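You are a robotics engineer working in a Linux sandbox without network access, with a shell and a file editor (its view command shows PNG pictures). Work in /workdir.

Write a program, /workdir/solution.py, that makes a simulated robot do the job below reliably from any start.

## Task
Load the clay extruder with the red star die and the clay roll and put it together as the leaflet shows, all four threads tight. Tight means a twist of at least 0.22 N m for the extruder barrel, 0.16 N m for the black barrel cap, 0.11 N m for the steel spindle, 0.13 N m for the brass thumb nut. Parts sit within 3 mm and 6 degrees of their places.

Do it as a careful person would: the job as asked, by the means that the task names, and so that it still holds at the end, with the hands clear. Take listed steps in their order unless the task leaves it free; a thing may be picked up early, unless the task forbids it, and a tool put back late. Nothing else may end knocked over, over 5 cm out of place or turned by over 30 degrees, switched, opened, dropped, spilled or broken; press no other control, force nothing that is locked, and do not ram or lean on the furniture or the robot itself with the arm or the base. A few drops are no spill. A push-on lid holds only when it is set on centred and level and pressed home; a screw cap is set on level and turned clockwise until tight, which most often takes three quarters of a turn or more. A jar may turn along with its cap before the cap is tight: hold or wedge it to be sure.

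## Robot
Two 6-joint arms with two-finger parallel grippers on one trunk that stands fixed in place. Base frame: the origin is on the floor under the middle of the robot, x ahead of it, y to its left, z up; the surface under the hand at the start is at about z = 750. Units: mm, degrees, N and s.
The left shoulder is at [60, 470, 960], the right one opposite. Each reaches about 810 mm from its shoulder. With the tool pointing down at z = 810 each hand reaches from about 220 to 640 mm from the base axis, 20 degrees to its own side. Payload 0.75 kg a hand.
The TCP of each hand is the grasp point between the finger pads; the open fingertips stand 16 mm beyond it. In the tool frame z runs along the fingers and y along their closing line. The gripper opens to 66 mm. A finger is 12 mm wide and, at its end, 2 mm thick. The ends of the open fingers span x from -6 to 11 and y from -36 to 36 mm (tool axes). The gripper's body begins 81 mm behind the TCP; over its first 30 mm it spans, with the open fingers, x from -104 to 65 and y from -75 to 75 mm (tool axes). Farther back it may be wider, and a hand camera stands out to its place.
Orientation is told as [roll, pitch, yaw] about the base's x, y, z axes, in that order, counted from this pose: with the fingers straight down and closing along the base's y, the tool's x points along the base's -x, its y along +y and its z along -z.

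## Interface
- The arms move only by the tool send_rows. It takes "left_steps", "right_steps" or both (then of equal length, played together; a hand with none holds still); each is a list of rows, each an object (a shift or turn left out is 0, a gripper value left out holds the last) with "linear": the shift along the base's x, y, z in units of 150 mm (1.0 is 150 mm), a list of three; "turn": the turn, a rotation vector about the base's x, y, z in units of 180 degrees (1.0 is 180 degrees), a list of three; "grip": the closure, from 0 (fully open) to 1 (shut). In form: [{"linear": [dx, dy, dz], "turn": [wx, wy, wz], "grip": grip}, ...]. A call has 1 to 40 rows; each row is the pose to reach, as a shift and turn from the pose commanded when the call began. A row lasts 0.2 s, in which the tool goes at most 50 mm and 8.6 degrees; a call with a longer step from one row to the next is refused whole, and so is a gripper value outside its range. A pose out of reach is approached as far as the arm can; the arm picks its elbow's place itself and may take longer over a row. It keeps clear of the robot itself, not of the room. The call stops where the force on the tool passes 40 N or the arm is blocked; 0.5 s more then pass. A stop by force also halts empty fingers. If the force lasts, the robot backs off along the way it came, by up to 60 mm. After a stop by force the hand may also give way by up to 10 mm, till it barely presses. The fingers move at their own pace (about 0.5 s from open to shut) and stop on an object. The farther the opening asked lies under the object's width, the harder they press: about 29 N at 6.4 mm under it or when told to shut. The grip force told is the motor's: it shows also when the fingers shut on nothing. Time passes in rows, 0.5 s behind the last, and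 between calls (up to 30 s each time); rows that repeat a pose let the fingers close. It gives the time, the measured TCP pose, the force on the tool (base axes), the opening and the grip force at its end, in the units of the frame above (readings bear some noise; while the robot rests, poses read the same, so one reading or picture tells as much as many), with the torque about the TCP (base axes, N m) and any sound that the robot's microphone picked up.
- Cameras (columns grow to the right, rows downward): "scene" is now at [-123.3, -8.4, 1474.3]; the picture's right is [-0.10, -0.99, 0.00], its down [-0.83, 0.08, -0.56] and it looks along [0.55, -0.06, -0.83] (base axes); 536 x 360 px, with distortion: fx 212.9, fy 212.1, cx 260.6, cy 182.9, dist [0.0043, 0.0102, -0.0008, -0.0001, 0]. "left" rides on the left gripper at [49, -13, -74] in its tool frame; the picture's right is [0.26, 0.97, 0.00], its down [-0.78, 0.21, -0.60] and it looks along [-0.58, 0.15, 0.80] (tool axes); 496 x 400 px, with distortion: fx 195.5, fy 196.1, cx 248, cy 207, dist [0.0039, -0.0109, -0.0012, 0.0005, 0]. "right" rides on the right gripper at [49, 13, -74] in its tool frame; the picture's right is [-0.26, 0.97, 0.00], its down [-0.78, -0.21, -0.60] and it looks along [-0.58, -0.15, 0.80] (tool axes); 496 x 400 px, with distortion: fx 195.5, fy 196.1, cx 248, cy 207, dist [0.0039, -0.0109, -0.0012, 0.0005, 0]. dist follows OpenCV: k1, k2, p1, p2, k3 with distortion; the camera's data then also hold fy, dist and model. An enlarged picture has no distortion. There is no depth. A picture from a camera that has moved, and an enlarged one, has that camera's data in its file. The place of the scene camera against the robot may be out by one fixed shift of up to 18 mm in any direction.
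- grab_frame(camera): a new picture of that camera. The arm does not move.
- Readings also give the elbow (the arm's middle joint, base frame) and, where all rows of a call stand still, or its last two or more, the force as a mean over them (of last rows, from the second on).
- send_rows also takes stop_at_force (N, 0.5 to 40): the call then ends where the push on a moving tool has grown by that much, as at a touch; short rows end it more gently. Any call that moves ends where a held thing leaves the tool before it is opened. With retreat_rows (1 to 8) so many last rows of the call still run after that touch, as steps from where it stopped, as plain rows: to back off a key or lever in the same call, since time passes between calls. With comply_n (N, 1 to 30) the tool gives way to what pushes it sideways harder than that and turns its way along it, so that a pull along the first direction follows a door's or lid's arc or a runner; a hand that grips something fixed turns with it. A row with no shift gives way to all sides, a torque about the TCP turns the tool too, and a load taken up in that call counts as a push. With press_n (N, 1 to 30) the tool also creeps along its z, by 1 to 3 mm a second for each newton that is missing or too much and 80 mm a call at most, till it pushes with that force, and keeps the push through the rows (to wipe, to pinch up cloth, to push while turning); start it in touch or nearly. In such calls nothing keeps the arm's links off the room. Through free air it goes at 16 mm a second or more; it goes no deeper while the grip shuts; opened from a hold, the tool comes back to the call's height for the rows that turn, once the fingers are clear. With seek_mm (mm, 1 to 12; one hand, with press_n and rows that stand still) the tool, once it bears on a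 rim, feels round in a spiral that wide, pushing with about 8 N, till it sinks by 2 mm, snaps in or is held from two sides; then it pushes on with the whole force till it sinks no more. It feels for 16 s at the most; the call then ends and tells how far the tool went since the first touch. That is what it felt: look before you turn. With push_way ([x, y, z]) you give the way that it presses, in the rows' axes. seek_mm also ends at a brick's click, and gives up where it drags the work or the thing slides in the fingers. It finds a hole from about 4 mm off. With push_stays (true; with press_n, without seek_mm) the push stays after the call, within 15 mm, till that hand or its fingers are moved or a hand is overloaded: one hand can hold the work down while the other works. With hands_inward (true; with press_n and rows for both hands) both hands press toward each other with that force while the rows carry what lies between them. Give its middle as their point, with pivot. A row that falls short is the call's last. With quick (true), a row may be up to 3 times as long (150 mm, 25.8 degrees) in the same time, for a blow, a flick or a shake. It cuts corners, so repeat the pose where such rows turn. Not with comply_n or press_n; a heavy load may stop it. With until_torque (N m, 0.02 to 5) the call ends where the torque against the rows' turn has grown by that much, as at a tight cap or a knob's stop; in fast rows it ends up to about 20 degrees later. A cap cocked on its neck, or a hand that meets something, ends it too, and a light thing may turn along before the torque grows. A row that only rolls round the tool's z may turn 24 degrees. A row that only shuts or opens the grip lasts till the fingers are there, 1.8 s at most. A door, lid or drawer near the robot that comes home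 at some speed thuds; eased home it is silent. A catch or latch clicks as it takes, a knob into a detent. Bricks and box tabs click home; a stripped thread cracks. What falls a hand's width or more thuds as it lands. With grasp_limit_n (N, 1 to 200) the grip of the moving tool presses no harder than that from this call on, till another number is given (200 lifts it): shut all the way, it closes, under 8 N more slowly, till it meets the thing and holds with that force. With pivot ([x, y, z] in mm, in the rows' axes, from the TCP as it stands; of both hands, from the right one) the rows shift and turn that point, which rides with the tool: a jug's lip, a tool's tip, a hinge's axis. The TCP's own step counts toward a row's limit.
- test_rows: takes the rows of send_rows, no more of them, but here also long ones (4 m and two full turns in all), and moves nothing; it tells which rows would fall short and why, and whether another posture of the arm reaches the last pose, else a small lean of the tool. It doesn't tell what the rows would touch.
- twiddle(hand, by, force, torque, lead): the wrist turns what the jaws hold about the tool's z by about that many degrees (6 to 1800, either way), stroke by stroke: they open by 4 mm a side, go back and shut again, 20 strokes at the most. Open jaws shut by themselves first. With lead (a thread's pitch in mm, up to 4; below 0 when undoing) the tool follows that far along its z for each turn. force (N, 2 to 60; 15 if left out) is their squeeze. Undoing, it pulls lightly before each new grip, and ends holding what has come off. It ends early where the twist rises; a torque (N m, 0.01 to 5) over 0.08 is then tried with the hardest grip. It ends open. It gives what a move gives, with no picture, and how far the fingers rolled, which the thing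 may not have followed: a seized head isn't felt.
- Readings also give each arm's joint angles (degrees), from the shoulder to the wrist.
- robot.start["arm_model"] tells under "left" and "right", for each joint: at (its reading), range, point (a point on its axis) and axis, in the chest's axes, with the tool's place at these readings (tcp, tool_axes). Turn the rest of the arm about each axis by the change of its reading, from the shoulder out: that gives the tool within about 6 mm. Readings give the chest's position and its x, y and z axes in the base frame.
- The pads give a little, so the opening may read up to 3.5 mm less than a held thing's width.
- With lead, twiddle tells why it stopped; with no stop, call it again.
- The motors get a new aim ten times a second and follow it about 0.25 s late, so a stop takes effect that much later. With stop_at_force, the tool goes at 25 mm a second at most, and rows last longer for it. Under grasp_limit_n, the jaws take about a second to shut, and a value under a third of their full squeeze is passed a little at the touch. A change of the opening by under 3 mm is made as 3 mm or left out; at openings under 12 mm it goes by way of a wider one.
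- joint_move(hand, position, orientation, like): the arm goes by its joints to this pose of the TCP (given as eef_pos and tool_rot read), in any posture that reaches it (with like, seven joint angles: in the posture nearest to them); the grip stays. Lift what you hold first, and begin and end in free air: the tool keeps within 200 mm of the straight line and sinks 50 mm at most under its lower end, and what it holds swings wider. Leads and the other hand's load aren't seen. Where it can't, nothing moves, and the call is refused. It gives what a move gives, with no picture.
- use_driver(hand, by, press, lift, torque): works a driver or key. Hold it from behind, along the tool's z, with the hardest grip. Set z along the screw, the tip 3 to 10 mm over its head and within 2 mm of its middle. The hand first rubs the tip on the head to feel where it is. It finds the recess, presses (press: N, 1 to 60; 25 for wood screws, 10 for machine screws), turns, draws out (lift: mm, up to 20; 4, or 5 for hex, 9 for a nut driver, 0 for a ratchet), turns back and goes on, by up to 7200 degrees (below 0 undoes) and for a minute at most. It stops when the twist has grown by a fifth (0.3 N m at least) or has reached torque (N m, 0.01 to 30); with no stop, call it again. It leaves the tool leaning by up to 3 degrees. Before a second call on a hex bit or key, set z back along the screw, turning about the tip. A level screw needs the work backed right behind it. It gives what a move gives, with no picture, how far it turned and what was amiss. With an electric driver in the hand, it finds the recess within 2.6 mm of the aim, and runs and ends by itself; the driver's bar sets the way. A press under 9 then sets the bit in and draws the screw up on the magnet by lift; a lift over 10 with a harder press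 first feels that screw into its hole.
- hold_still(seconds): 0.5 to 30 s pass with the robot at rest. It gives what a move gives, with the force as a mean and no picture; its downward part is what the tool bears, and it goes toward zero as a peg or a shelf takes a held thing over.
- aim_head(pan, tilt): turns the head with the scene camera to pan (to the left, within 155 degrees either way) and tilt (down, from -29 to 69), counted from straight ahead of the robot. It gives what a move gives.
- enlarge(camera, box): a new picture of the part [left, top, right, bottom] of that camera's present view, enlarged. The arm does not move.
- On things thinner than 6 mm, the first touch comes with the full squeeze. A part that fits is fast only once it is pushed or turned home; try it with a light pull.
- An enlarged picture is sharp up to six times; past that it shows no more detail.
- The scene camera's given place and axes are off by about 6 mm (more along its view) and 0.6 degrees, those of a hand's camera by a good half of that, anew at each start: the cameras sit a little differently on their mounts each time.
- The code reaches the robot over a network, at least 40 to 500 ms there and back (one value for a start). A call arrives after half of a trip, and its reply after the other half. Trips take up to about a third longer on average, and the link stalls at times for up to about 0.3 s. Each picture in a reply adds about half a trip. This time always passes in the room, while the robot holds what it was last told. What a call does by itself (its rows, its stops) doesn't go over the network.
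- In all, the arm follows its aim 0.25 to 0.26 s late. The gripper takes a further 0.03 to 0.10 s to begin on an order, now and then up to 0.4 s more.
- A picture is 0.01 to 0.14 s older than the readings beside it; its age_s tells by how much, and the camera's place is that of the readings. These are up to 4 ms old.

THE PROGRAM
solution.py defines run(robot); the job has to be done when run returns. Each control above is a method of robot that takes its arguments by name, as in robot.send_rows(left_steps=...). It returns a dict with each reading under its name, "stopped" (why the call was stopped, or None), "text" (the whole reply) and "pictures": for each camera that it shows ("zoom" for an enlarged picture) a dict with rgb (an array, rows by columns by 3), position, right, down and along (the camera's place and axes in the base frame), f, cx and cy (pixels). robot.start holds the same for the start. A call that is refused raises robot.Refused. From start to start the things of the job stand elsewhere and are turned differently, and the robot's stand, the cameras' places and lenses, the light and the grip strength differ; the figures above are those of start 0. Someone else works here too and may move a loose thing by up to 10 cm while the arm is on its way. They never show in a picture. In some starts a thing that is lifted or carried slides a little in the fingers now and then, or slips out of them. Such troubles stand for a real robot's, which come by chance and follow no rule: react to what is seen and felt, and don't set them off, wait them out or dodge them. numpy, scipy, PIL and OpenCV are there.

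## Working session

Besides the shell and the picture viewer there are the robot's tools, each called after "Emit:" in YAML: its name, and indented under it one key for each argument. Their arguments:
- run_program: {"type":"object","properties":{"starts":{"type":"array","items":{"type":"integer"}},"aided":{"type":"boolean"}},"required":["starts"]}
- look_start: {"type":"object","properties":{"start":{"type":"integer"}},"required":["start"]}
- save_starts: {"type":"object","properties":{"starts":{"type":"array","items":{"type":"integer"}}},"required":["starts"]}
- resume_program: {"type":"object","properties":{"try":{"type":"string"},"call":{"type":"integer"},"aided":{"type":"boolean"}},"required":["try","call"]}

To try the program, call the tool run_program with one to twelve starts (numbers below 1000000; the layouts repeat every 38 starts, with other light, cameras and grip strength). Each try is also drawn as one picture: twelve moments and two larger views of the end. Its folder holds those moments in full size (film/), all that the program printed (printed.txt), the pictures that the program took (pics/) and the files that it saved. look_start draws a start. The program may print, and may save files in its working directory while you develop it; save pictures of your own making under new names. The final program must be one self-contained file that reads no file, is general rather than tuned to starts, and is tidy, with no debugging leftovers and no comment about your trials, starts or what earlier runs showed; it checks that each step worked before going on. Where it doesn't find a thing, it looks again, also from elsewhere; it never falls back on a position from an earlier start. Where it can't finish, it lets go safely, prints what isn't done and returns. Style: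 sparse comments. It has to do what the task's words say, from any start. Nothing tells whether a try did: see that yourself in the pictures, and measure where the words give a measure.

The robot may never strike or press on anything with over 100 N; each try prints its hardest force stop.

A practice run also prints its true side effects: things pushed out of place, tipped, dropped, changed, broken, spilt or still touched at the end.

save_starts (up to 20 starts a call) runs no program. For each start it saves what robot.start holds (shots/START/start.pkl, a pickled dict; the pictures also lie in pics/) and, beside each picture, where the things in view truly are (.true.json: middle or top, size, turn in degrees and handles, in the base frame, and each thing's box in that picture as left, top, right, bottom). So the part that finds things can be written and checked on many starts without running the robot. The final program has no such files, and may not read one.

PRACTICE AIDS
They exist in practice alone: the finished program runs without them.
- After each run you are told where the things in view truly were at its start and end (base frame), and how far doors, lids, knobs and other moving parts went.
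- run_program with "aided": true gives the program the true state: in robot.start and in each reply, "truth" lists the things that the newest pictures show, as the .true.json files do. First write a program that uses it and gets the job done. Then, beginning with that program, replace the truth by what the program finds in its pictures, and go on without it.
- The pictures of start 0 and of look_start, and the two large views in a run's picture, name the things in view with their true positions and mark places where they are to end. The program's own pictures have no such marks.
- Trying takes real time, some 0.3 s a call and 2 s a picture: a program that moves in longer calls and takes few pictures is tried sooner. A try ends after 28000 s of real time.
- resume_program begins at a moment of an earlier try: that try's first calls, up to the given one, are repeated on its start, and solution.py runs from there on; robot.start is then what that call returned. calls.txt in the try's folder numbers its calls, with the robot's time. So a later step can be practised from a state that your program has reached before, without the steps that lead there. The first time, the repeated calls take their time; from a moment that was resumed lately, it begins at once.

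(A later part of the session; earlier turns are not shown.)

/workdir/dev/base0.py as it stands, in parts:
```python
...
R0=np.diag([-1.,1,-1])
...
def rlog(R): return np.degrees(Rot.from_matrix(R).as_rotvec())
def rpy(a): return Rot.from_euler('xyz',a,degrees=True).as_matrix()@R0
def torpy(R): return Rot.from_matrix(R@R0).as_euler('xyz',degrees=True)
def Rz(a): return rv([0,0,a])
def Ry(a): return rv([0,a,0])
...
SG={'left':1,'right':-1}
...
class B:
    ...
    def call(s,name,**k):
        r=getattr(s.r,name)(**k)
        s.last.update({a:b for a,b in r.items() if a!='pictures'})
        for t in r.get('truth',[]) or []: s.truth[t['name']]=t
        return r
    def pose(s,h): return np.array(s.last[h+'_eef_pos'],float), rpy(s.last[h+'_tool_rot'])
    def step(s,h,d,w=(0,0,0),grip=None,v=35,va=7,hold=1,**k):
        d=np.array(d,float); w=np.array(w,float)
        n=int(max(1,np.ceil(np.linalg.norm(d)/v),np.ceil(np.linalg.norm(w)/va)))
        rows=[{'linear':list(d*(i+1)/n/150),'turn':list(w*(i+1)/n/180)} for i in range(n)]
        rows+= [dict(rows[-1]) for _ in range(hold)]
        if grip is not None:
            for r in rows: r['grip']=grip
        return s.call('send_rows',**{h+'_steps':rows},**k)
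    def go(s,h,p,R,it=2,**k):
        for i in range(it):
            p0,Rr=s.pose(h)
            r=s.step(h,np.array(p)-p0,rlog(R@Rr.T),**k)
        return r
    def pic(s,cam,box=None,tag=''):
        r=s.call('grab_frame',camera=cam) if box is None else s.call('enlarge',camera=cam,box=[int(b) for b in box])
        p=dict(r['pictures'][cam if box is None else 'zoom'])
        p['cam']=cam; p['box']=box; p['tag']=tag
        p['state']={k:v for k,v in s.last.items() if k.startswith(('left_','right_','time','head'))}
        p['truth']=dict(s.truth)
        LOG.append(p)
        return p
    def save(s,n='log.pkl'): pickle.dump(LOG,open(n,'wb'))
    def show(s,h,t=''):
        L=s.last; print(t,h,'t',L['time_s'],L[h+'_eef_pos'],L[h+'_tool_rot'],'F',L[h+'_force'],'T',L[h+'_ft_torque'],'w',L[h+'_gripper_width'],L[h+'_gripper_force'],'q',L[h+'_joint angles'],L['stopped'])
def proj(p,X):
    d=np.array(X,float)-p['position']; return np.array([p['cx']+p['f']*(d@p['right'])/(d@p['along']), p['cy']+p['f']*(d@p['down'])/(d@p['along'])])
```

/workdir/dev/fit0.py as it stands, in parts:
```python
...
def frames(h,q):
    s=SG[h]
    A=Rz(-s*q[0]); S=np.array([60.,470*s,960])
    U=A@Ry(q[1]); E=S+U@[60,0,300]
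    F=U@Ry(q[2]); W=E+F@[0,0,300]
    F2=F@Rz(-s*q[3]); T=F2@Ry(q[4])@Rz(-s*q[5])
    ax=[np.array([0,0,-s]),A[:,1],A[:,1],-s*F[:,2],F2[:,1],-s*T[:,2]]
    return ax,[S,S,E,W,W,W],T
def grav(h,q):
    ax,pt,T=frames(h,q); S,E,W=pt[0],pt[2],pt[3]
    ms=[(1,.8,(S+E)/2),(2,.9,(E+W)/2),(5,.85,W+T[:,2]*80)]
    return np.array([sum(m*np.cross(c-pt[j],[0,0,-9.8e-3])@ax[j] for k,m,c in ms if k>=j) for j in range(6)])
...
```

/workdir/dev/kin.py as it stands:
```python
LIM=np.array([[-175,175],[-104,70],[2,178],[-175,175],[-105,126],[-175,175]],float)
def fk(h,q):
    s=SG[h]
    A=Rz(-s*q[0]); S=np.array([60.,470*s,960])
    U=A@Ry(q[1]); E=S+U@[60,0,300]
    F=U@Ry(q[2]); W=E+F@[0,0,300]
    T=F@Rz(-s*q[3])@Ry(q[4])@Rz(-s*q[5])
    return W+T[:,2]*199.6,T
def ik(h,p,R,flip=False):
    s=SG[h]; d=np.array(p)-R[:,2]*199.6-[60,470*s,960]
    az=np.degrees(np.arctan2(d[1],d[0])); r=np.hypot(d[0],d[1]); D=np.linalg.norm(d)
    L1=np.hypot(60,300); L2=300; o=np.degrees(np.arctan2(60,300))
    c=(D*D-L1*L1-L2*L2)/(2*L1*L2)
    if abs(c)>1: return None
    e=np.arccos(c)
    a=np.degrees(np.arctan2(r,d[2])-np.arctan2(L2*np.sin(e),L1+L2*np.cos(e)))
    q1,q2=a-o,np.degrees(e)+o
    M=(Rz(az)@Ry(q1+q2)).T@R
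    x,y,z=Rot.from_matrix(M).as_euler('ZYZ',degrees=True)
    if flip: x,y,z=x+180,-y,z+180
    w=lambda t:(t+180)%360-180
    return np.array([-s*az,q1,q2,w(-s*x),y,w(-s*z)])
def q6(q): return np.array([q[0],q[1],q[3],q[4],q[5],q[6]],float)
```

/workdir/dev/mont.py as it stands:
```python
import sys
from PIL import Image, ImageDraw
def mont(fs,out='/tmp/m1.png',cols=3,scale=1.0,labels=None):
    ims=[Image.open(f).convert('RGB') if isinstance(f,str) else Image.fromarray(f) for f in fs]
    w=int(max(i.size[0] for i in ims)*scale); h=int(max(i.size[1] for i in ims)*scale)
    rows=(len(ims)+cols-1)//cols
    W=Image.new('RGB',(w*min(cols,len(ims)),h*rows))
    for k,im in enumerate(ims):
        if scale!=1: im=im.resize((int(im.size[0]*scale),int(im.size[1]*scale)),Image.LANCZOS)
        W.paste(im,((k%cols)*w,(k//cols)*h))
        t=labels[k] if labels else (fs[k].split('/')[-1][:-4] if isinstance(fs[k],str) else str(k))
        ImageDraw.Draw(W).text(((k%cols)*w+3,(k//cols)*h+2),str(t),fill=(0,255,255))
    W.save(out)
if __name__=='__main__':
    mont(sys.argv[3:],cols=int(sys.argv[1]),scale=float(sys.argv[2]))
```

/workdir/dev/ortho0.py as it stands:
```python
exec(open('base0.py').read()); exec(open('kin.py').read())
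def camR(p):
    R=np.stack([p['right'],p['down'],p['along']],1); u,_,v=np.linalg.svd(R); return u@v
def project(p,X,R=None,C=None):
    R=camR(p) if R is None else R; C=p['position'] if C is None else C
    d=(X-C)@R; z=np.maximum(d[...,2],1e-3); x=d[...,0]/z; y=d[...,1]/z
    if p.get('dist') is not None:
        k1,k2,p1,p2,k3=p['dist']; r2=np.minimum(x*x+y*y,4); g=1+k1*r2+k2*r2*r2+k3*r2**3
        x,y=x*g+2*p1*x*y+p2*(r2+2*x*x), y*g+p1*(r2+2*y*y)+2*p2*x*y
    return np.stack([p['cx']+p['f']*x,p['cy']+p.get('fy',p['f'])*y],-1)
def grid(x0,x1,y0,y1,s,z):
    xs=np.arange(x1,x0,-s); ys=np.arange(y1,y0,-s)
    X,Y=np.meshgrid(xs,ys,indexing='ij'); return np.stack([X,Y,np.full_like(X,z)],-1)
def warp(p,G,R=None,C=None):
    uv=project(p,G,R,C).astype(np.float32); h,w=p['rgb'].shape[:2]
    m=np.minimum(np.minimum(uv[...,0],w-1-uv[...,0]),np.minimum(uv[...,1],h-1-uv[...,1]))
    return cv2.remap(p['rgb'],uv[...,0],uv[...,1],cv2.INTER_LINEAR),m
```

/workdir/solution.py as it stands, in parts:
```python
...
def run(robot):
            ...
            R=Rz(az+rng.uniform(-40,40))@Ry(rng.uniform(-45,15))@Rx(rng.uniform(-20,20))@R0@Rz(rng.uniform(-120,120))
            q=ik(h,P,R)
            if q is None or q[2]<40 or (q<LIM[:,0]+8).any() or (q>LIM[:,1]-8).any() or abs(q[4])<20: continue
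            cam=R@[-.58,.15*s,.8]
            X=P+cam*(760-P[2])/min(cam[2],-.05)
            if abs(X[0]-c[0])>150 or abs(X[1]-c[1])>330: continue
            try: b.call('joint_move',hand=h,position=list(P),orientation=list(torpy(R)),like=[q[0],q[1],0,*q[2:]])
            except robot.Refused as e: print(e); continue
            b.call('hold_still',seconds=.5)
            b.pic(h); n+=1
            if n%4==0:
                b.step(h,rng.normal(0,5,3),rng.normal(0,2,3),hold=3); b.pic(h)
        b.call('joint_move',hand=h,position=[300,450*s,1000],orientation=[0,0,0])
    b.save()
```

```bash
cd /workdir/dev; cat > t3.py <<'EOF'
def run(robot):
    b=B(robot); f=open('out.txt','w')
    def P(*a): print(*a,file=f,flush=True)
    np.set_printoptions(precision=1,suppress=True,linewidth=160)
    h='right'
    b.go(h,[400,-120,900],Rz(45)@R0,it=1)
    b.go('left',[350,250,950],Rz(-45)@R0,it=1)
    p0,Rr=b.pose(h); c=np.zeros(3)
    def rep(t):
        p,R=b.pose(h); P(t,'cmd',c,'got',p-p0,'rot',rlog(R@Rr.T),'F',b.last[h+'_force'],'T',b.last[h+'_ft_torque'],b.last['time_s'])
    for k in range(2): b.call('hold_still',seconds=1); rep('still')
    for ax in range(3):
        for d in (1,1,1,1,2,-1,-1,-1,-1,-2,-3,3):
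            v=np.eye(3)[ax]*d; c+=v; b.step(h,v,hold=2); rep('step')
    for k in range(3):
        for v in ([0,0,30],[0,0,-30]):
            c+=v; b.step(h,v,v=5,hold=2); rep('updown')
    for k in range(2):
        for a in (20,-20):
            w=b.pose(h)[1][:,2]*a; b.step(h,[0,0,0],w,hold=2); rep('roll')
    # dither
    for amp in (3,6):
      for d in ([1,0,0],[0,1,0],[0,0,1],[-1,-1,-1]):
        d=np.array(d,float); c+=d
        rows=[{'linear':list((d+amp*(1-i/10)*np.array([np.cos(i*2.1),np.sin(i*2.1),np.cos(i*np.pi)]))/150)} for i in range(11)]
        b.call('send_rows',right_steps=rows+rows[-1:]); rep('dither')
    b.go(h,[330,-60,1000],Rz(90)@R0); b.go('left',[330,260,1000],Rz(-90)@Ry(-54)@R0)
    b.pic('left'); p=b.pic('scene'); u,v=proj(p,b.pose(h)[0]+[0,0,90]); b.pic('scene',[u-75,v-50,u+75,v+50])
    b.go(h,[330,-60,1000],Rz(0)@R0); b.pic('left'); b.pic('scene',[u-75,v-50,u+75,v+50])
    b.step(h,[0,0,0],grip=1,hold=4); b.pic('left'); b.pic('right'); b.show(h)
    b.save()
EOF
cat base0.py kin.py t3.py > ../solution.py
```

```text
(no output)
```

Emit:
run_program:
  starts: [0]

```text
start 0: the program ran to its end; ended at 108 s after 72 calls; force stops 0; side effects: none; picture: runs/006_start0/film.png
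truly, at the start (base frame, mm): extruder stand middle [500.0, 30.0, 797.0], turned -90.0 degrees; red star die middle [268.0, 109.0, 760.0], turned 124.0 degrees; red clay roll middle [421.0, 201.0, 788.0], turned 33.0 degrees; brass piston middle [267.0, 322.0, 767.0], turned -178.0 degrees; orange handle bar middle [378.0, -221.0, 766.0], turned 76.0 degrees; white catch slide middle [351.0, -46.0, 768.0], turned -105.0 degrees; extruder barrel middle [486.0, 363.0, 783.0], turned -162.0 degrees; black barrel cap middle [472.0, -307.0, 780.0], turned -117.0 degrees; steel spindle middle [299.0, -248.0, 775.0], turned 30.0 degrees; brass thumb nut middle [478.0, -207.0, 766.0], turned -12.0 degrees; extruder ware board middle [440.0, 30.0, 763.0], turned -90.0 degrees; blue round die middle [345.0, 190.0, 769.0], turned -90.0 degrees; yellow square die middle [345.0, 340.0, 769.0], turned -90.0 degrees; extruder leaflet middle [718.0, -8.0, 883.0], turned -89.0 degrees
truly, at the end (base frame, mm): extruder stand middle [500.0, 30.0, 797.0], turned -90.0 degrees; red star die middle [268.0, 109.0, 760.0], turned 124.0 degrees; red clay roll middle [421.0, 201.0, 788.0], turned 33.0 degrees; brass piston middle [267.0, 322.0, 767.0], turned -178.0 degrees; orange handle bar middle [378.0, -221.0, 766.0], turned 76.0 degrees; white catch slide middle [351.0, -46.0, 768.0], turned -105.0 degrees; extruder barrel middle [486.0, 363.0, 783.0], turned -162.0 degrees; black barrel cap middle [472.0, -307.0, 780.0], turned -117.0 degrees; steel spindle middle [299.0, -248.0, 775.0], turned 30.0 degrees; brass thumb nut middle [478.0, -207.0, 766.0], turned -12.0 degrees; blue round die middle [345.0, 190.0, 769.0], turned -90.0 degrees; yellow square die middle [345.0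, 340.0, 769.0], turned -90.0 degrees; extruder ware board middle [440.0, 30.0, 763.0], turned -90.0 degrees; extruder leaflet middle [718.0, -8.0, 883.0], turned -89.0 degrees
 right t 107.4 [327.0, -56.2, 995.6] [-0.4, 0.1, 0.2] F [2.9, 4.0, 0.2] T [0.03, 0.06, 0.09] w 0.0 21.9 q [57.2, 28.1, 0.0, 62.1, -0.1, 90.2, 57.0] None
```

```bash
cd /workdir/runs/006_start0; cat out.txt; cd pics; python3 /workdir/dev/mont.py 3 1 $(ls *.png | tail -7 | grep -v scene)
```

```text
still cmd [0. 0. 0.] got [0.4 0.  0.2] rot [0. 0. 0.] F [-7.1, -7.3, -1.1] T [-0.1, 0.01, -0.1] 6.0
still cmd [0. 0. 0.] got [0.6 0.1 0.3] rot [ 0.1 -0.1  0. ] F [-6.4, -6.3, -0.1] T [-0.11, 0.01, -0.06] 7.5
step cmd [1. 0. 0.] got [0.8 0.2 0.2] rot [ 0.1 -0.1  0. ] F [-9.6, -8.0, -0.5] T [-0.02, -0.07, -0.11] 8.7
step cmd [2. 0. 0.] got [2.2 0.2 0.2] rot [ 0.1 -0.1  0. ] F [-9.8, -9.1, -0.8] T [0.0, -0.1, -0.15] 9.9
step cmd [3. 0. 0.] got [3.8 0.3 0. ] rot [ 0.1 -0.1  0. ] F [-10.7, -9.8, -1.6] T [0.03, -0.09, -0.11] 11.1
step cmd [4. 0. 0.] got [4.2 0.6 0.1] rot [ 0.1 -0.1  0. ] F [-9.8, -9.4, -1.7] T [0.05, -0.12, -0.11] 12.2
step cmd [6. 0. 0.] got [ 6.7  0.8 -0.9] rot [ 0.1 -0.1  0. ] F [-9.1, -8.4, -1.0] T [0.02, -0.09, -0.12] 13.4
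step cmd [5. 0. 0.] got [ 6.9  0.8 -0.8] rot [ 0.1 -0.1  0. ] F [-3.1, -1.3, 0.7] T [-0.02, -0.01, -0.05] 14.6
step cmd [4. 0. 0.] got [ 7.2  1.1 -1.1] rot [ 0.2 -0.2 -0. ] F [1.4, 2.3, 1.9] T [-0.12, 0.03, -0.04] 15.8
step cmd [3. 0. 0.] got [ 7.2  1.1 -1.2] rot [ 0.2 -0.2 -0. ] F [1.8, 1.7, 0.5] T [-0.03, -0.05, 0.02] 17.0
step cmd [2. 0. 0.] got [ 7.1  1.  -1.3] rot [ 0.1 -0.1  0. ] F [4.7, 4.5, 1.3] T [-0.08, 0.05, 0.03] 18.1
step cmd [0. 0. 0.] got [ 5.9  0.1 -3.2] rot [0. 0. 0.] F [7.5, 6.9, 0.2] T [-0.1, 0.08, 0.07] 19.3
step cmd [-3.  0.  0.] got [ 3.2 -1.5 -6.8] rot [-0.3  0.3 -0.1] F [9.9, 8.5, -0.6] T [-0.11, 0.07, 0.17] 20.5
step cmd [0. 0. 0.] got [ 3.1 -1.6 -6.7] rot [-0.3  0.3 -0.1] F [0.1, -0.1, -2.6] T [0.03, -0.11, -0.03] 21.7
step cmd [0. 1. 0.] got [ 2.9 -1.8 -6.3] rot [-0.4  0.4 -0.1] F [-4.1, -4.6, -1.9] T [0.05, -0.1, 0.04] 22.9
step cmd [0. 2. 0.] got [ 3.9 -0.8 -4.6] rot [-0.3  0.3 -0.1] F [-6.0, -8.0, -2.7] T [0.07, -0.09, 0.07] 24.1
step cmd [0. 3. 0.] got [ 4.2 -0.4 -4.2] rot [-0.2  0.2 -0.1] F [-6.0, -7.2, -1.7] T [0.05, -0.07, 0.11] 25.2
step cmd [0. 4. 0.] got [ 4.   0.8 -3. ] rot [-0.1  0.1 -0.1] F [-6.7, -7.5, -1.6] T [0.03, -0.06, 0.11] 26.4
step cmd [0. 6. 0.] got [ 4.4  2.2 -1.6] rot [ 0.1 -0.1 -0.1] F [-7.8, -9.5, -0.9] T [0.04, -0.07, 0.12] 27.6
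step cmd [0. 5. 0.] got [ 4.4  2.4 -1.5] rot [ 0.1 -0.1 -0.1] F [-6.1, -7.2, -1.4] T [0.03, -0.09, 0.09] 28.8
step cmd [0. 4. 0.] got [ 4.4  2.5 -1.5] rot [ 0.1 -0.1 -0.1] F [-3.2, -3.5, 0.1] T [-0.07, 0.01, 0.1] 30.0
step cmd [0. 3. 0.] got [ 4.4  2.6 -1.4] rot [ 0.1 -0.1 -0.1] F [-1.0, -1.7, 0.1] T [0.05, -0.05, 0.05] 31.2
step cmd [0. 2. 0.] got [ 4.4  2.6 -1.4] rot [ 0.1 -0.1 -0.1] F [0.8, 0.5, 0.5] T [0.03, -0.05, -0.02] 32.4
step cmd [0. 0. 0.] got [ 4.2  2.4 -2.1] rot [ 0.1 -0.1 -0.1] F [6.3, 6.5, 1.1] T [-0.09, 0.04, -0.11] 33.5
step cmd [ 0. -3.  0.] got [ 3.  -0.1 -5.3] rot [-0.2  0.2  0. ] F [8.0, 8.8, -0.3] T [-0.11, 0.06, -0.1] 34.7
step cmd [0. 0. 0.] got [ 3.  -0.2 -5.3] rot [-0.2  0.2  0. ] F [3.2, 3.0, -0.5] T [0.01, -0.03, -0.03] 35.9
step cmd [0. 0. 1.] got [ 2.8 -0.4 -5.1] rot [-0.3  0.3 -0. ] F [1.5, 2.0, -1.8] T [0.07, -0.13, -0.03] 37.1
step cmd [0. 0. 2.] got [ 2.3 -0.8 -5.3] rot [-0.4  0.4 -0. ] F [-1.4, -2.1, -3.4] T [0.09, -0.11, 0.05] 38.2
step cmd [0. 0. 3.] got [ 2.  -1.1 -5. ] rot [-0.5  0.5  0. ] F [-2.2, -1.5, -3.8] T [0.06, -0.07, -0.02] 39.6
step cmd [0. 0. 4.] got [ 2.  -1.4 -4.4] rot [-0.5  0.5  0. ] F [-3.0, -2.4, -3.7] T [0.08, -0.13, 0.04] 40.8
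step cmd [0. 0. 6.] got [ 1.8 -1.4 -3.2] rot [-0.6  0.6  0. ] F [-2.6, -2.7, -4.8] T [0.1, -0.08, 0.02] 41.9
step cmd [0. 0. 5.] got [ 2.  -1.3 -2.9] rot [-0.6  0.6  0. ] F [1.3, 1.7, -2.6] T [-0.11, 0.05, 0.01] 43.1
step cmd [0. 0. 4.] got [ 2.6 -0.9 -2.7] rot [-0.5  0.5  0. ] F [0.6, 0.9, -1.5] T [-0.1, 0.08, 0.01] 44.3
step cmd [0. 0. 3.] got [ 3.1 -0.5 -2.6] rot [-0.4  0.4 -0. ] F [2.2, 3.2, -1.8] T [-0.11, 0.07, 0.0] 45.5
step cmd [0. 0. 2.] got [ 3.1  0.  -2.6] rot [-0.3  0.3 -0. ] F [2.4, 2.5, -1.4] T [-0.1, 0.08, -0.02] 46.7
step cmd [0. 0. 0.] got [ 4.   0.6 -2.4] rot [0. 0. 0.] F [4.1, 5.2, 0.4] T [-0.11, 0.09, 0.04] 47.9
step cmd [ 0.  0. -3.] got [ 4.9  1.3 -2.7] rot [ 0.2 -0.2 -0. ] F [4.5, 4.5, 1.4] T [-0.13, 0.08, 0.01] 49.0
step cmd [0. 0. 0.] got [ 4.1  0.8 -2.6] rot [ 0.1 -0.1  0. ] F [2.2, 2.5, -0.9] T [0.06, -0.05, 0.04] 50.2
updown cmd [ 0.  0. 30.] got [ 1.5 -1.7 17. ] rot [-0.9  0.9  0.1] F [0.9, -0.3, -5.7] T [0.11, -0.06, 0.02] 52.4
updown cmd [0. 0. 0.] got [5.4 2.1 3.7] rot [ 0.6 -0.6 -0. ] F [0.1, 2.3, 3.6] T [-0.08, 0.06, 0.0] 54.6
updown cmd [ 0.  0. 30.] got [ 1.9 -1.4 17. ] rot [-0.9  0.9  0.1] F [0.5, 0.1, -6.2] T [0.09, -0.08, 0.01] 56.7
updown cmd [0. 0. 0.] got [5.4 1.9 4.3] rot [ 0.6 -0.6 -0. ] F [1.3, 2.0, 3.1] T [-0.08, 0.01, 0.02] 58.9
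updown cmd [ 0.  0. 30.] got [ 2.1 -1.3 17.3] rot [-0.9  0.9  0.1] F [0.6, 0.3, -6.5] T [0.05, -0.1, 0.06] 61.1
updown cmd [0. 0. 0.] got [5.4 1.8 4.2] rot [ 0.6 -0.6 -0. ] F [1.0, 1.5, 3.6] T [-0.06, 0.06, 0.03] 63.3
roll cmd [0. 0. 0.] got [4.6 1.6 2.3] rot [  0.2  -0.2 -19.5] F [3.1, 2.5, 2.9] T [0.01, 0.1, 0.1] 64.9
roll cmd [0. 0. 0.] got [3.5 2.3 1.3] rot [ 0.8 -0.1 -0.3] F [1.3, 2.9, 2.5] T [-0.07, -0.02, -0.08] 66.5
roll cmd [0. 0. 0.] got [4.1 0.9 1. ] rot [  0.1  -0.2 -19.9] F [4.7, 4.6, 1.6] T [-0.09, 0.06, 0.14] 68.0
roll cmd [0. 0. 0.] got [3.1 1.2 1. ] rot [ 0.5  0.1 -0.3] F [-2.3, -1.9, 1.4] T [-0.02, -0.06, -0.05] 69.6
dither cmd [1. 0. 0.] got [ 3.6  1.4 -0.1] rot [ 0.4  0.1 -0.1] F [-3.8, -3.7, -1.1] T [0.01, -0.07, -0.04] 72.6
dither cmd [1. 1. 0.] got [4.5 1.9 0. ] rot [ 0.4  0.1 -0.2] F [-3.7, -1.8, 0.1] T [0.08, -0.15, -0.01] 75.6
dither cmd [1. 1. 1.] got [5.  2.1 1.2] rot [ 0.5  0.1 -0.2] F [-0.5, -0.4, 1.4] T [0.0, -0.1, -0.03] 78.6
dither cmd [0. 0. 0.] got [ 3.8  1.1 -1.7] rot [ 0.4  0.2 -0.2] F [2.5, 1.9, 1.4] T [-0.06, -0.02, -0.01] 81.5
dither cmd [1. 0. 0.] got [ 3.3 -0.5 -3.6] rot [ 0.1  0.5 -0.1] F [-5.2, -3.9, -1.4] T [-0.02, -0.11, -0.04] 84.5
dither cmd [1. 1. 0.] got [ 4.2  0.6 -2.5] rot [ 0.2  0.4 -0.2] F [-5.1, -4.2, -0.9] T [0.01, -0.07, 0.03] 87.5
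dither cmd [1. 1. 1.] got [ 4.5  0.6 -1.8] rot [ 0.2  0.4 -0.2] F [-1.6, -1.8, -0.8] T [-0.03, 0.0, -0.03] 90.5
dither cmd [0. 0. 0.] got [ 2.8 -0.7 -4.7] rot [-0.   0.6 -0.2] F [-0.2, 0.9, -1.0] T [-0.11, 0.05, 0.03] 93.5
```

View /tmp/m1.png

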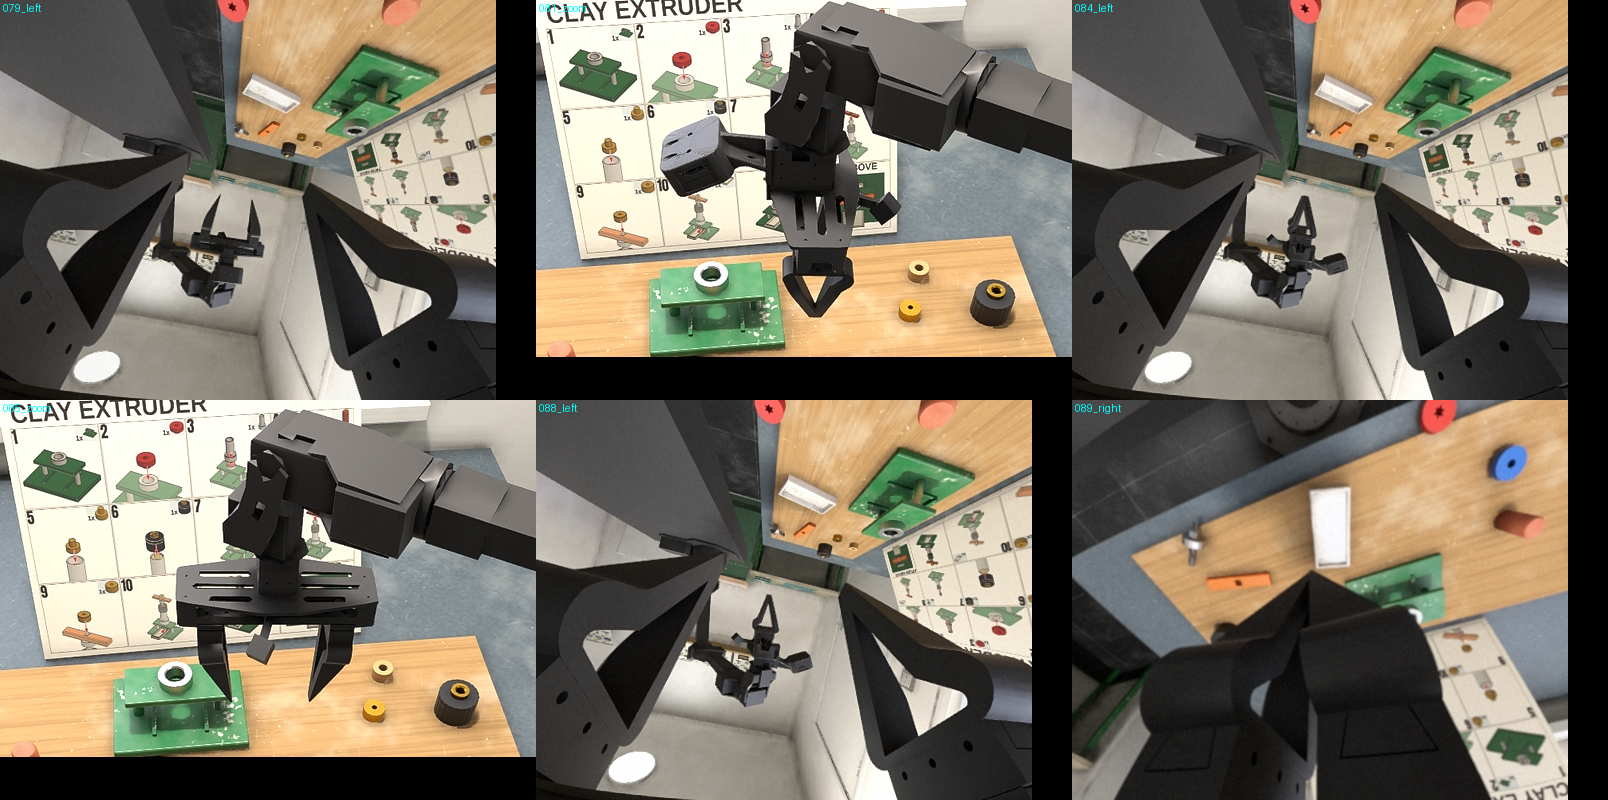

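```bash
cd /workdir/dev
cat > t4.py <<'EOF'
def run(robot):
    b=B(robot); D=[]; rng=np.random.default_rng(0)
    for h in ('right','left'):
      s=SG[h]
      for P,R in (([400,120*s,900],Rz(-45*s)@R0),([330,250*s,850],Rz(-40*s)@Ry(-10)@R0),([400,0,960],Rz(-54*s)@Ry(-45)@R0)):
        P=np.array(P,float)
        b.call('joint_move',hand=h,position=list(P),orientation=list(torpy(R)))
        D.append((h,'jm',P,R,dict(b.last)))
        q0=ik(h,P,R)
        for k in range(16):
            q=q0+rng.normal(0,1,6)*[2,2,3,4,4,6]*(1 if k%4<2 else .5)
            if k%4==3: q=qo
            qo=q
            P2,R2=fk(h,q); b.step(h,P2-P,rlog(R2@R.T),hold=1,v=8 if k%2 else 30); P,R=P2,R2
            D.append((h,'st',P,R,dict(b.last)))
      b.call('joint_move',hand=h,position=[300,400*s,1000],orientation=[0,0,0])
    pickle.dump(D,open('d.pkl','wb'))
EOF
cat base0.py kin.py t4.py > ../solution.py
```

```text
(no output)
```

Emit:
run_program:
  starts: [0,6]
  aided: true

```text
start 0: the program ran to its end; ended at 141 s after 104 calls; force stops 0; side effects: none; picture: runs/007_start0/film.png
truly, at the start (base frame, mm): extruder stand middle [500.0, 30.0, 797.0], turned -90.0 degrees; red star die middle [268.0, 109.0, 760.0], turned 124.0 degrees; red clay roll middle [421.0, 201.0, 788.0], turned 33.0 degrees; brass piston middle [267.0, 322.0, 767.0], turned -178.0 degrees; orange handle bar middle [378.0, -221.0, 766.0], turned 76.0 degrees; white catch slide middle [351.0, -46.0, 768.0], turned -105.0 degrees; extruder barrel middle [486.0, 363.0, 783.0], turned -162.0 degrees; black barrel cap middle [472.0, -307.0, 780.0], turned -117.0 degrees; steel spindle middle [299.0, -248.0, 775.0], turned 30.0 degrees; brass thumb nut middle [478.0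, -207.0, 766.0], turned -12.0 degrees; extruder ware board middle [440.0, 30.0, 763.0], turned -90.0 degrees; blue round die middle [345.0, 190.0, 769.0], turned -90.0 degrees; yellow square die middle [345.0, 340.0, 769.0], turned -90.0 degrees; extruder leaflet middle [718.0, -8.0, 883.0], turned -89.0 degrees
truly, at the end (base frame, mm): extruder stand middle [500.0, 30.0, 797.0], turned -90.0 degrees; red star die middle [268.0, 109.0, 760.0], turned 124.0 degrees; red clay roll middle [421.0, 201.0, 788.0], turned 33.0 degrees; brass piston middle [267.0, 322.0, 767.0], turned -178.0 degrees; orange handle bar middle [378.0, -221.0, 766.0], turned 76.0 degrees; white catch slide middle [351.0, -46.0, 768.0], turned -105.0 degrees; extruder barrel middle [486.0, 363.0, 783.0], turned -162.0 degrees; black barrel cap middle [472.0, -307.0, 780.0], turned -117.0 degrees; steel spindle middle [299.0, -248.0, 775.0], turned 30.0 degrees; brass thumb nut middle [478.0, -207.0, 766.0], turned -12.0 degrees; yellow square die middle [345.0, 340.0, 769.0], turned -90.0 degrees; blue round die middle [345.0, 190.0, 769.0], turned -90.0 degrees

start 6: the program ran to its end; ended at 141 s after 104 calls; force stops 0; side effects: none; picture: runs/007_start6/film.png
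truly, at the start (base frame, mm): extruder stand middle [500.0, 30.0, 797.0], turned -90.0 degrees; red star die middle [555.0, 256.0, 769.0], turned 133.0 degrees; red clay roll middle [527.0, 339.0, 788.0], turned 54.0 degrees; brass piston middle [425.0, 150.0, 772.0], turned 0.0 degrees; orange handle bar middle [365.0, -136.0, 766.0], turned 69.0 degrees; white catch slide middle [323.0, 93.0, 768.0], turned 59.0 degrees; extruder barrel middle [506.0, 156.0, 783.0], turned 6.0 degrees; black barrel cap middle [564.0, -93.0, 780.0], turned -175.0 degrees; steel spindle middle [298.0, -268.0, 775.0], turned -19.0 degrees; brass thumb nut middle [598.0, -231.0, 766.0], turned -148.0 degrees; blue round die middle [345.0, 190.0, 769.0], turned -90.0 degrees; extruder ware board middle [440.0, 30.0, 763.0], turned -90.0 degrees; yellow square die middle [345.0, 340.0, 769.0], turned -90.0 degrees; extruder leaflet middle [711.0, 33.0, 883.0], turned -91.0 degrees
truly, at the end (base frame, mm): extruder stand middle [500.0, 30.0, 797.0], turned -90.0 degrees; red star die middle [555.0, 256.0, 769.0], turned 133.0 degrees; red clay roll middle [527.0, 339.0, 788.0], turned 54.0 degrees; brass piston middle [425.0, 150.0, 772.0], turned 0.0 degrees; orange handle bar middle [365.0, -136.0, 766.0], turned 69.0 degrees; white catch slide middle [323.0, 93.0, 768.0], turned 59.0 degrees; extruder barrel middle [506.0, 156.0, 783.0], turned 6.0 degrees; black barrel cap middle [564.0, -93.0, 780.0], turned -175.0 degrees; steel spindle middle [298.0, -268.0, 775.0], turned -19.0 degrees; brass thumb nut middle [598.0, -231.0, 766.0], turned -148.0 degrees; yellow square die middle [345.0, 340.0, 769.0], turned -90.0 degrees; blue round die middle [345.0, 190.0, 769.0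], turned -90.0 degrees
```

```bash
cd /workdir/dev; cat > an4.py <<'EOF'
exec(open('fit0.py').read().split('D=pickle')[0])
def jac(h,q):
    ax,pt,T=frames(h,q); P,_=fk(h,q)
    return np.array([np.r_[np.cross(a,P-p)/1000,a] for a,p in zip(ax,pt)]).T
for run in sys.argv[1:]:
    D=pickle.load(open(f'../runs/{run}/d.pkl','rb')); prev=None
    for hh in SG:
        A=[]
        for h,k,P,R,L in D:
            if h!=hh: continue
            q=ik(h,L[h+'_eef_pos'],rpy(L[h+'_tool_rot'])); qc=ik(h,P,R)
            tau=jac(h,q).T@np.r_[L[h+'_force'],L[h+'_ft_torque']]
            dq=q-prev if k=='st' else q*0; prev=q
            A.append((qc-q,dq,tau,grav(h,q),q))
            if run==sys.argv[1] and hh=='right' and len(A)<14: print(k,'e',qc-q,'dq',dq,'tau',tau)
        A=np.array(A)
        for j in range(6):
            e,dq,tau,g,q=A[:,:,j].T; m=abs(dq)>.5
            c=np.linalg.lstsq(np.c_[np.sign(dq),g,np.ones(len(g))][m],e[m],rcond=None)[0]
            r=e[m]-np.c_[np.sign(dq),g,np.ones(len(g))][m]@c
            c2=np.linalg.lstsq(np.c_[tau,g,np.ones(len(g))],e,rcond=None)[0]
            print(run,hh,j,'band,sag,c',c,'sd %.2f'%r.std(),' e~tau',c2,'sd %.2f'%(e-np.c_[tau,g,np.ones(len(g))]@c2).std(),'g',g.min().round(1),g.max().round(1))
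EOF
python3 an4.py 007_start0 007_start6
```

```text
007_start0 left 0 band,sag,c [0.28 0.   0.01] sd 0.10  e~tau [-0.41  0.    0.03] sd 0.24 g 0.0 0.0
007_start0 left 1 band,sag,c [ 0.72 -0.15 -0.07] sd 0.17  e~tau [-0.22 -0.07 -0.39] sd 0.51 g 4.7 8.1
007_start0 left 2 band,sag,c [ 0.55 -0.04 -0.31] sd 0.15  e~tau [-0.19 -0.09 -0.09] sd 0.16 g 2.6 4.1
007_start0 left 3 band,sag,c [ 0.07 -1.37 -0.1 ] sd 0.26  e~tau [-0.24 -1.73 -0.11] sd 0.27 g -0.0 0.1
007_start0 left 4 band,sag,c [ 0.08 -0.38 -0.11] sd 0.17  e~tau [ 0.03 -0.5  -0.07] sd 0.17 g -0.0 0.5
007_start0 left 5 band,sag,c [0.28 0.   0.12] sd 0.34  e~tau [-2.48  0.    0.12] sd 0.32 g -0.0 0.0
jm e [-0.41 -0.31 -1.06  0.18  0.07 -0.56] dq [ 0.  0.  0. -0.  0.  0.] tau [0.26 0.67 3.14 0.11 2.2  0.08]
st e [-0.1  -0.69  0.26  0.08 -0.44  0.33] dq [-0.06  0.12  0.6   0.52 -1.64  1.28] tau [ 0.59 -1.35 -1.4   0.1  -0.41 -0.14]
st e [ 0.35 -0.62 -0.91 -0.17 -0.13 -0.38] dq [ 1.91  2.08 -2.86 -5.23 -0.65 -1.21] tau [-0.95  1.61  4.25 -0.06  2.66  0.1 ]
st e [-0.06 -1.9  -0.71  0.11  0.34 -0.09] dq [-4.53 -0.83  0.04  3.31  0.93 -1.48] tau [ 0.27  1.36 -1.28  0.09 -1.67  0.08]
st e [-0.06 -1.89 -0.66  0.11  0.28 -0.1 ] dq [ 0.01 -0.01 -0.05  0.    0.06  0.01] tau [-0.44  1.25 -0.83 -0.15 -1.3   0.12]
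st e [ 0.08 -1.49 -1.02  0.04  0.16  0.35] dq [ 3.99  0.01 -0.   -2.15 -0.63  1.82] tau [-0.37  2.    2.45 -0.06  0.96 -0.06]
st e [-0.37 -1.78 -0.35  0.18  0.49  0.27] dq [-3.38 -0.32  1.08  5.71  2.37  0.89] tau [ 0.25 -0.33 -3.97 -0.01 -2.97 -0.14]
st e [ 0.31 -1.5   0.07 -0.01 -0.07  0.22] dq [ 0.69  0.    1.24  1.01 -2.82  2.46] tau [-0.71 -0.84 -2.75 -0.26 -1.69 -0.09]
st e [ 0.27 -1.53  0.02 -0.02 -0.09  0.18] dq [0.04 0.03 0.04 0.01 0.02 0.03] tau [-0.53 -1.03 -3.18 -0.14 -1.93 -0.12]
st e [ 0.15 -0.44 -0.21 -0.04  0.29 -0.29] dq [ 4.38  1.67  0.13 -7.8   2.13 -0.13] tau [-0.41 -1.77 -0.96 -0.12  0.11  0.09]
st e [-0.23 -1.98 -0.23  0.18 -0.05 -0.24] dq [-5.8  -0.3   0.24  7.4  -4.39 -7.96] tau [-0.02  0.29 -2.79  0.07 -2.2   0.07]
st e [ 0.25 -1.98 -0.02 -0.01  0.21  0.32] dq [ 1.66 -1.96  1.11 -3.59  5.14  2.64] tau [ 0.06 -0.94 -4.1  -0.04 -2.8  -0.1 ]
st e [ 0.25 -2.03  0.07 -0.01  0.06  0.33] dq [-0.01  0.05 -0.1  -0.    0.15 -0.01] tau [-0.29  0.28 -3.42 -0.17 -2.85 -0.11]
007_start0 right 0 band,sag,c [ 0.29  0.   -0.02] sd 0.11  e~tau [-0.48  0.   -0.05] sd 0.24 g 0.0 0.0
007_start0 right 1 band,sag,c [ 0.64 -0.19  0.25] sd 0.14  e~tau [-0.22 -0.17  0.11] sd 0.52 g 4.7 8.1
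007_start0 right 2 band,sag,c [ 0.46 -0.15 -0.01] sd 0.15  e~tau [-0.16 -0.23  0.28] sd 0.20 g 2.6 4.0
007_start0 right 3 band,sag,c [ 0.06 -2.37  0.04] sd 0.30  e~tau [ 0.04 -2.9   0.06] sd 0.32 g -0.0 0.1
007_start0 right 4 band,sag,c [ 0.13 -0.6   0.04] sd 0.19  e~tau [-0.03 -0.55 -0.  ] sd 0.24 g -0.1 0.5
007_start0 right 5 band,sag,c [ 0.28  0.   -0.02] sd 0.38  e~tau [-2.29  0.   -0.01] sd 0.41 g -0.0 0.0
007_start6 left 0 band,sag,c [0.28 0.   0.03] sd 0.11  e~tau [-0.43  0.    0.07] sd 0.21 g 0.0 0.0
007_start6 left 1 band,sag,c [ 0.64 -0.13 -0.12] sd 0.18  e~tau [-0.21 -0.05 -0.44] sd 0.50 g 4.7 8.1
007_start6 left 2 band,sag,c [ 0.44 -0.16 -0.03] sd 0.24  e~tau [-0.14 -0.17  0.06] sd 0.28 g 2.6 4.1
007_start6 left 3 band,sag,c [ 0.06  0.69 -0.15] sd 0.28  e~tau [-0.41  0.07 -0.11] sd 0.31 g -0.0 0.1
007_start6 left 4 band,sag,c [ 0.08 -0.65  0.01] sd 0.25  e~tau [-0.05 -0.55 -0.01] sd 0.24 g -0.0 0.5
007_start6 left 5 band,sag,c [0.25 0.   0.09] sd 0.36  e~tau [-2.11  0.    0.11] sd 0.38 g -0.0 0.0
007_start6 right 0 band,sag,c [ 0.25  0.   -0.  ] sd 0.17  e~tau [-0.33  0.    0.  ] sd 0.23 g 0.0 0.0
007_start6 right 1 band,sag,c [ 0.62 -0.16  0.07] sd 0.13  e~tau [-0.28 -0.15 -0.05] sd 0.46 g 4.7 8.1
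007_start6 right 2 band,sag,c [ 0.38 -0.27  0.39] sd 0.18  e~tau [-0.14 -0.27  0.4 ] sd 0.22 g 2.5 4.0
007_start6 right 3 band,sag,c [ 0.04 -0.29  0.01] sd 0.37  e~tau [-0.56 -0.25 -0.04] sd 0.34 g -0.0 0.1
007_start6 right 4 band,sag,c [ 0.1  -0.3  -0.03] sd 0.18  e~tau [-0.03 -0.23 -0.08] sd 0.19 g -0.1 0.5
007_start6 right 5 band,sag,c [0.12 0.   0.04] sd 0.44  e~tau [-2.11  0.    0.03] sd 0.39 g -0.0 0.0
```

```bash
cd /workdir/dev; sed -i "s/and len(A)<14: print(k,'e',qc-q,'dq',dq,'tau',tau)/and 13<len(A)<48: print(k,'e',qc-q,'dq',dq)/" an4.py; python3 an4.py 007_start0 | grep -v band
```

```text
st e [ 0.29 -1.77 -0.28 -0.09  0.28  0.27] dq [ 2.4  -0.32  3.22 -4.21 -3.53  6.45]
st e [-0.4  -0.53 -1.05  0.09  0.05 -0.72] dq [ -1.21   4.    -4.13   2.57   1.36 -11.17]
st e [-0.44 -2.02 -0.46  0.14 -0.19  0.2 ] dq [-1.34 -1.88 -0.28  5.07  0.25 10.69]
st e [-0.44 -1.95 -0.53  0.15 -0.1   0.2 ] dq [-0.   -0.08  0.07 -0.01 -0.09 -0.  ]
jm e [-0.36 -1.45  0.34 -0.17 -0.49 -0.31] dq [ 0.  0.  0.  0.  0. -0.]
st e [-0.03 -1.32 -0.98  0.06  0.17  0.19] dq [-0.01 -1.3  -2.71 -5.84  1.36  5.43]
st e [-0.53 -1.17 -0.01  0.54 -0.17 -1.04] dq [-0.15 -1.12  5.68 -0.   -4.53 -0.98]
st e [-0.35 -0.16 -1.16  0.31  0.28 -0.35] dq [-2.1   1.52 -2.35  5.57  2.25 -3.81]
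st e [-0.36 -0.19 -1.09  0.31  0.24 -0.36] dq [ 0.01  0.03 -0.07 -0.    0.04  0.01]
st e [ 0.29 -0.35  0.07 -0.02 -0.29 -0.22] dq [ 3.18  1.47 -0.06 -5.59  0.14 -5.36]
st e [-0.46 -1.29 -0.84  0.33 -0.26  0.11] dq [-3.67 -0.24 -1.02  1.24 -3.66  5.89]
st e [ 0.2  -0.55  0.22  0.11 -0.28  0.12] dq [2.54 0.07 0.62 6.41 6.99 1.83]
st e [ 0.18 -0.54  0.18  0.11 -0.35  0.1 ] dq [ 0.02 -0.01  0.04  0.    0.07  0.02]
st e [ 0.11 -1.34 -0.81  0.35 -0.34 -0.23] dq [ 0.34 -1.24 -4.69 -2.76 -6.03  3.36]
st e [-0.19 -0.44  0.07 -0.16 -0.02  0.24] dq [ -0.91  -0.01   2.27  -1.1    2.86 -15.87]
st e [ 0.43 -0.7   0.09  0.02 -0.07  0.58] dq [ 0.25 -0.01  0.76 -2.93  1.11  7.68]
st e [ 0.35 -0.71  0.04  0.07 -0.03  0.35] dq [ 0.08  0.    0.05 -0.06 -0.04  0.23]
st e [ 0.26 -0.13  0.09  0.05  0.05 -0.09] dq [3.08 1.36 4.93 5.01 2.56 3.56]
st e [-0.35 -1.27 -0.9   0.53 -0.4  -0.58] dq [ -1.46  -1.    -6.63   3.44 -10.96  -3.18]
st e [-0.41 -0.92 -0.09 -0.    0.02  0.45] dq [-1.37 -1.08  4.53 -3.98  6.45  1.97]
st e [-0.41 -0.92 -0.13 -0.    0.05  0.45] dq [-0.   -0.01  0.04  0.   -0.03 -0.  ]
jm e [ 0.12 -0.44 -0.91  0.28 -0.75  0.05] dq [ 0.  0.  0. -0.  0.  0.]
st e [ 0.27 -0.64 -1.13 -0.04 -0.45  0.17] dq [ 2.02  0.09 -0.62  6.89 -5.44 -3.64]
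st e [-0.32 -0.37 -1.03 -0.72 -0.43  0.94] dq [-2.53  1.   -1.24 -8.36 -1.31  7.12]
st e [ 0.12 -1.86 -0.16  0.71  0.1  -0.66] dq [ 1.32 -0.15  1.36 -1.56  4.95  1.35]
st e [ 0.12 -1.84 -0.2   0.72  0.11 -0.67] dq [ 0.   -0.02  0.04 -0.01 -0.01  0.01]
st e [-0.45 -1.86 -1.05  0.55 -0.35 -0.68] dq [ -0.26  -0.62  -2.    15.02   1.1  -16.22]
st e [-0.33 -0.4  -0.19  0.12 -0.17  0.11] dq [-1.4   1.02  0.24 -6.39  4.14 10.4 ]
st e [ 0.49 -1.75 -0.1  -0.74 -0.42  0.97] dq [ 0.01 -1.02  0.36 -7.53 -1.35  4.82]
st e [ 0.48 -1.74 -0.12 -0.72 -0.42  0.95] dq [ 0.01 -0.01  0.02 -0.02 -0.01  0.02]
st e [ 0.39 -1.45 -0.41 -0.24  0.36  0.02] dq [ 3.15  0.02  3.9   0.51  3.86 -2.65]
st e [-0.19 -0.53 -1.09 -0.58 -0.14  0.25] dq [-2.77  4.88 -2.86 -2.59 -5.73 -1.67]
st e [ 0.43 -1.9  -0.03 -0.4  -0.39  0.84] dq [ 1.21 -4.66  1.12  6.41 -1.89  0.14]
st e [ 0.41 -1.88 -0.06 -0.36 -0.38  0.79] dq [ 0.02 -0.02  0.03 -0.04 -0.01  0.05]
```

```bash
cd /workdir/dev
python3 - <<'EOF'
exec(open('ortho0.py').read())
import json
np.set_printoptions(precision=2,suppress=True,linewidth=160)
for s in range(20):
    st=pickle.load(open(f'../shots/{s}/start.pkl','rb'))
    T={t['name']:t for t in json.load(open(f'../shots/{s}/pics/000_scene.true.json'))['things']}
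    c=T['extruder ware board']['centre']; o=[]
    for cam in ('scene','left','right'):
        p=st['pictures'][cam]
        G=grid(c[0]-140,c[0]+140,c[1]-380,c[1]+380,4,760.)
        im,m=warp(p,G); px=im[(m>0)&(im.max(2)>80)].astype(float); md=np.median(px,0)
        o.append('%s %s'%(md.astype(int),np.log([md[0]/md[1],md[1]/md[2]])))
    p=st['pictures']['scene']
    G=grid(c[0]-100,c[0]+100,c[1]+420,c[1]+460,4,750.); im,m=warp(p,G); md=np.median(im[m>0].astype(float),0)
    R=rpy(st['left_tool_rot']); pl=st['pictures']['left']
    print(s,*o,'tab',md,np.round(R.T@(pl['position']-st['left_eef_pos']),0))
st=pickle.load(open('../shots/5/start.pkl','rb')); p=st['pictures']['scene']
for z in (800,833,860):
    d=camR(p)@[0,(258-p['cy'])/p['f'],1]; print(z,p['position']+d*(z-p['position'][2])/d[2])
EOF
```

```text
0 [245 195 135] [0.23 0.37] [201 159 110] [0.23 0.37] [205 160 111] [0.25 0.37] tab [158. 170. 180.] [ 48. -14. -75.]
1 [204 161 107] [0.24 0.41] [182 149 104] [0.2  0.36] [238 187 125] [0.24 0.4 ] tab [128. 139. 144.] [ 48. -14. -75.]
2 [183 145  94] [0.23 0.43] [203 162 109] [0.23 0.4 ] [252 201 138] [0.23 0.38] tab [122. 130. 131.] [ 50. -13. -75.]
3 [206 166 115] [0.22 0.37] [174 144  98] [0.19 0.38] [219 182 128] [0.19 0.35] tab [127. 138. 137.] [ 48. -12. -75.]
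4 [229 175 114] [0.27 0.43] [194 153 104] [0.24 0.39] [240 184 121] [0.27 0.42] tab [155.  156.5 154. ] [ 48. -13. -75.]
5 [194 154 109] [0.23 0.35] [176 140  99] [0.23 0.35] [180 141  93] [0.24 0.42] tab [119. 128. 136.] [ 49. -14. -75.]
6 [185 151 102] [0.2  0.39] [203 166 112] [0.2  0.39] [208 171 115] [0.2 0.4] tab [134. 141. 142.] [ 49. -12. -75.]
7 [205 163 113] [0.23 0.37] [180 145  98] [0.22 0.39] [197 165 116] [0.18 0.35] tab [131. 142. 151.] [ 48. -13. -75.]
8 [212 174 117] [0.2 0.4] [200 161 108] [0.22 0.4 ] [234 190 131] [0.21 0.37] tab [138.5 153.  156. ] [ 49. -14. -75.]
9 [203 164 121] [0.21 0.3 ] [240 189 132] [0.24 0.36] [178 146 103] [0.2  0.35] tab [127.  134.5 143. ] [ 50. -13. -74.]
10 [199 164 114] [0.19 0.36] [167 131  88] [0.24 0.4 ] [230 183 127] [0.23 0.37] tab [131. 143. 151.] [ 48. -12. -75.]
11 [220 166 106] [0.28 0.45] [192 151  98] [0.24 0.43] [232 190 126] [0.2  0.41] tab [129. 133. 131.] [ 49. -14. -75.]
12 [231 198 141] [0.15 0.34] [209 175 123] [0.18 0.35] [213 172 117] [0.21 0.39] tab [143. 164. 175.] [ 49. -14. -75.]
13 [236 190 134] [0.22 0.35] [252 203 139] [0.22 0.38] [239 193 133] [0.21 0.37] tab [166. 176. 185.] [ 48. -13. -75.]
14 [211 168 119] [0.23 0.34] [229 184 132] [0.22 0.33] [185 142  95] [0.26 0.4 ] tab [131. 142. 154.] [ 48. -12. -75.]
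15 [206 166 118] [0.22 0.34] [196 157 110] [0.22 0.36] [213 171 118] [0.22 0.37] tab [153. 164. 175.] [ 48. -13. -75.]
16 [193 148  99] [0.27 0.4 ] [176 150 105] [0.16 0.36] [175 148 103] [0.17 0.36] tab [115. 120. 124.] [ 50. -13. -75.]
17 [186 149 105] [0.22 0.35] [184 148 106] [0.22 0.33] [252 206 147] [0.2  0.34] tab [113. 124. 132.] [ 48. -14. -75.]
18 [236 189 131] [0.22 0.37] [248 199 138] [0.22 0.37] [243 194 132] [0.23 0.39] tab [202. 203. 203.] [ 48. -14. -75.]
19 [208 164 113] [0.24 0.37] [219 170 115] [0.25 0.39] [195 157 108] [0.22 0.37] tab [131. 139. 145.] [ 48. -14. -74.]
800 [193.    -0.78 800.  ]
833 [178.08  -0.75 833.  ]
860 [165.88  -0.73 860.  ]
```

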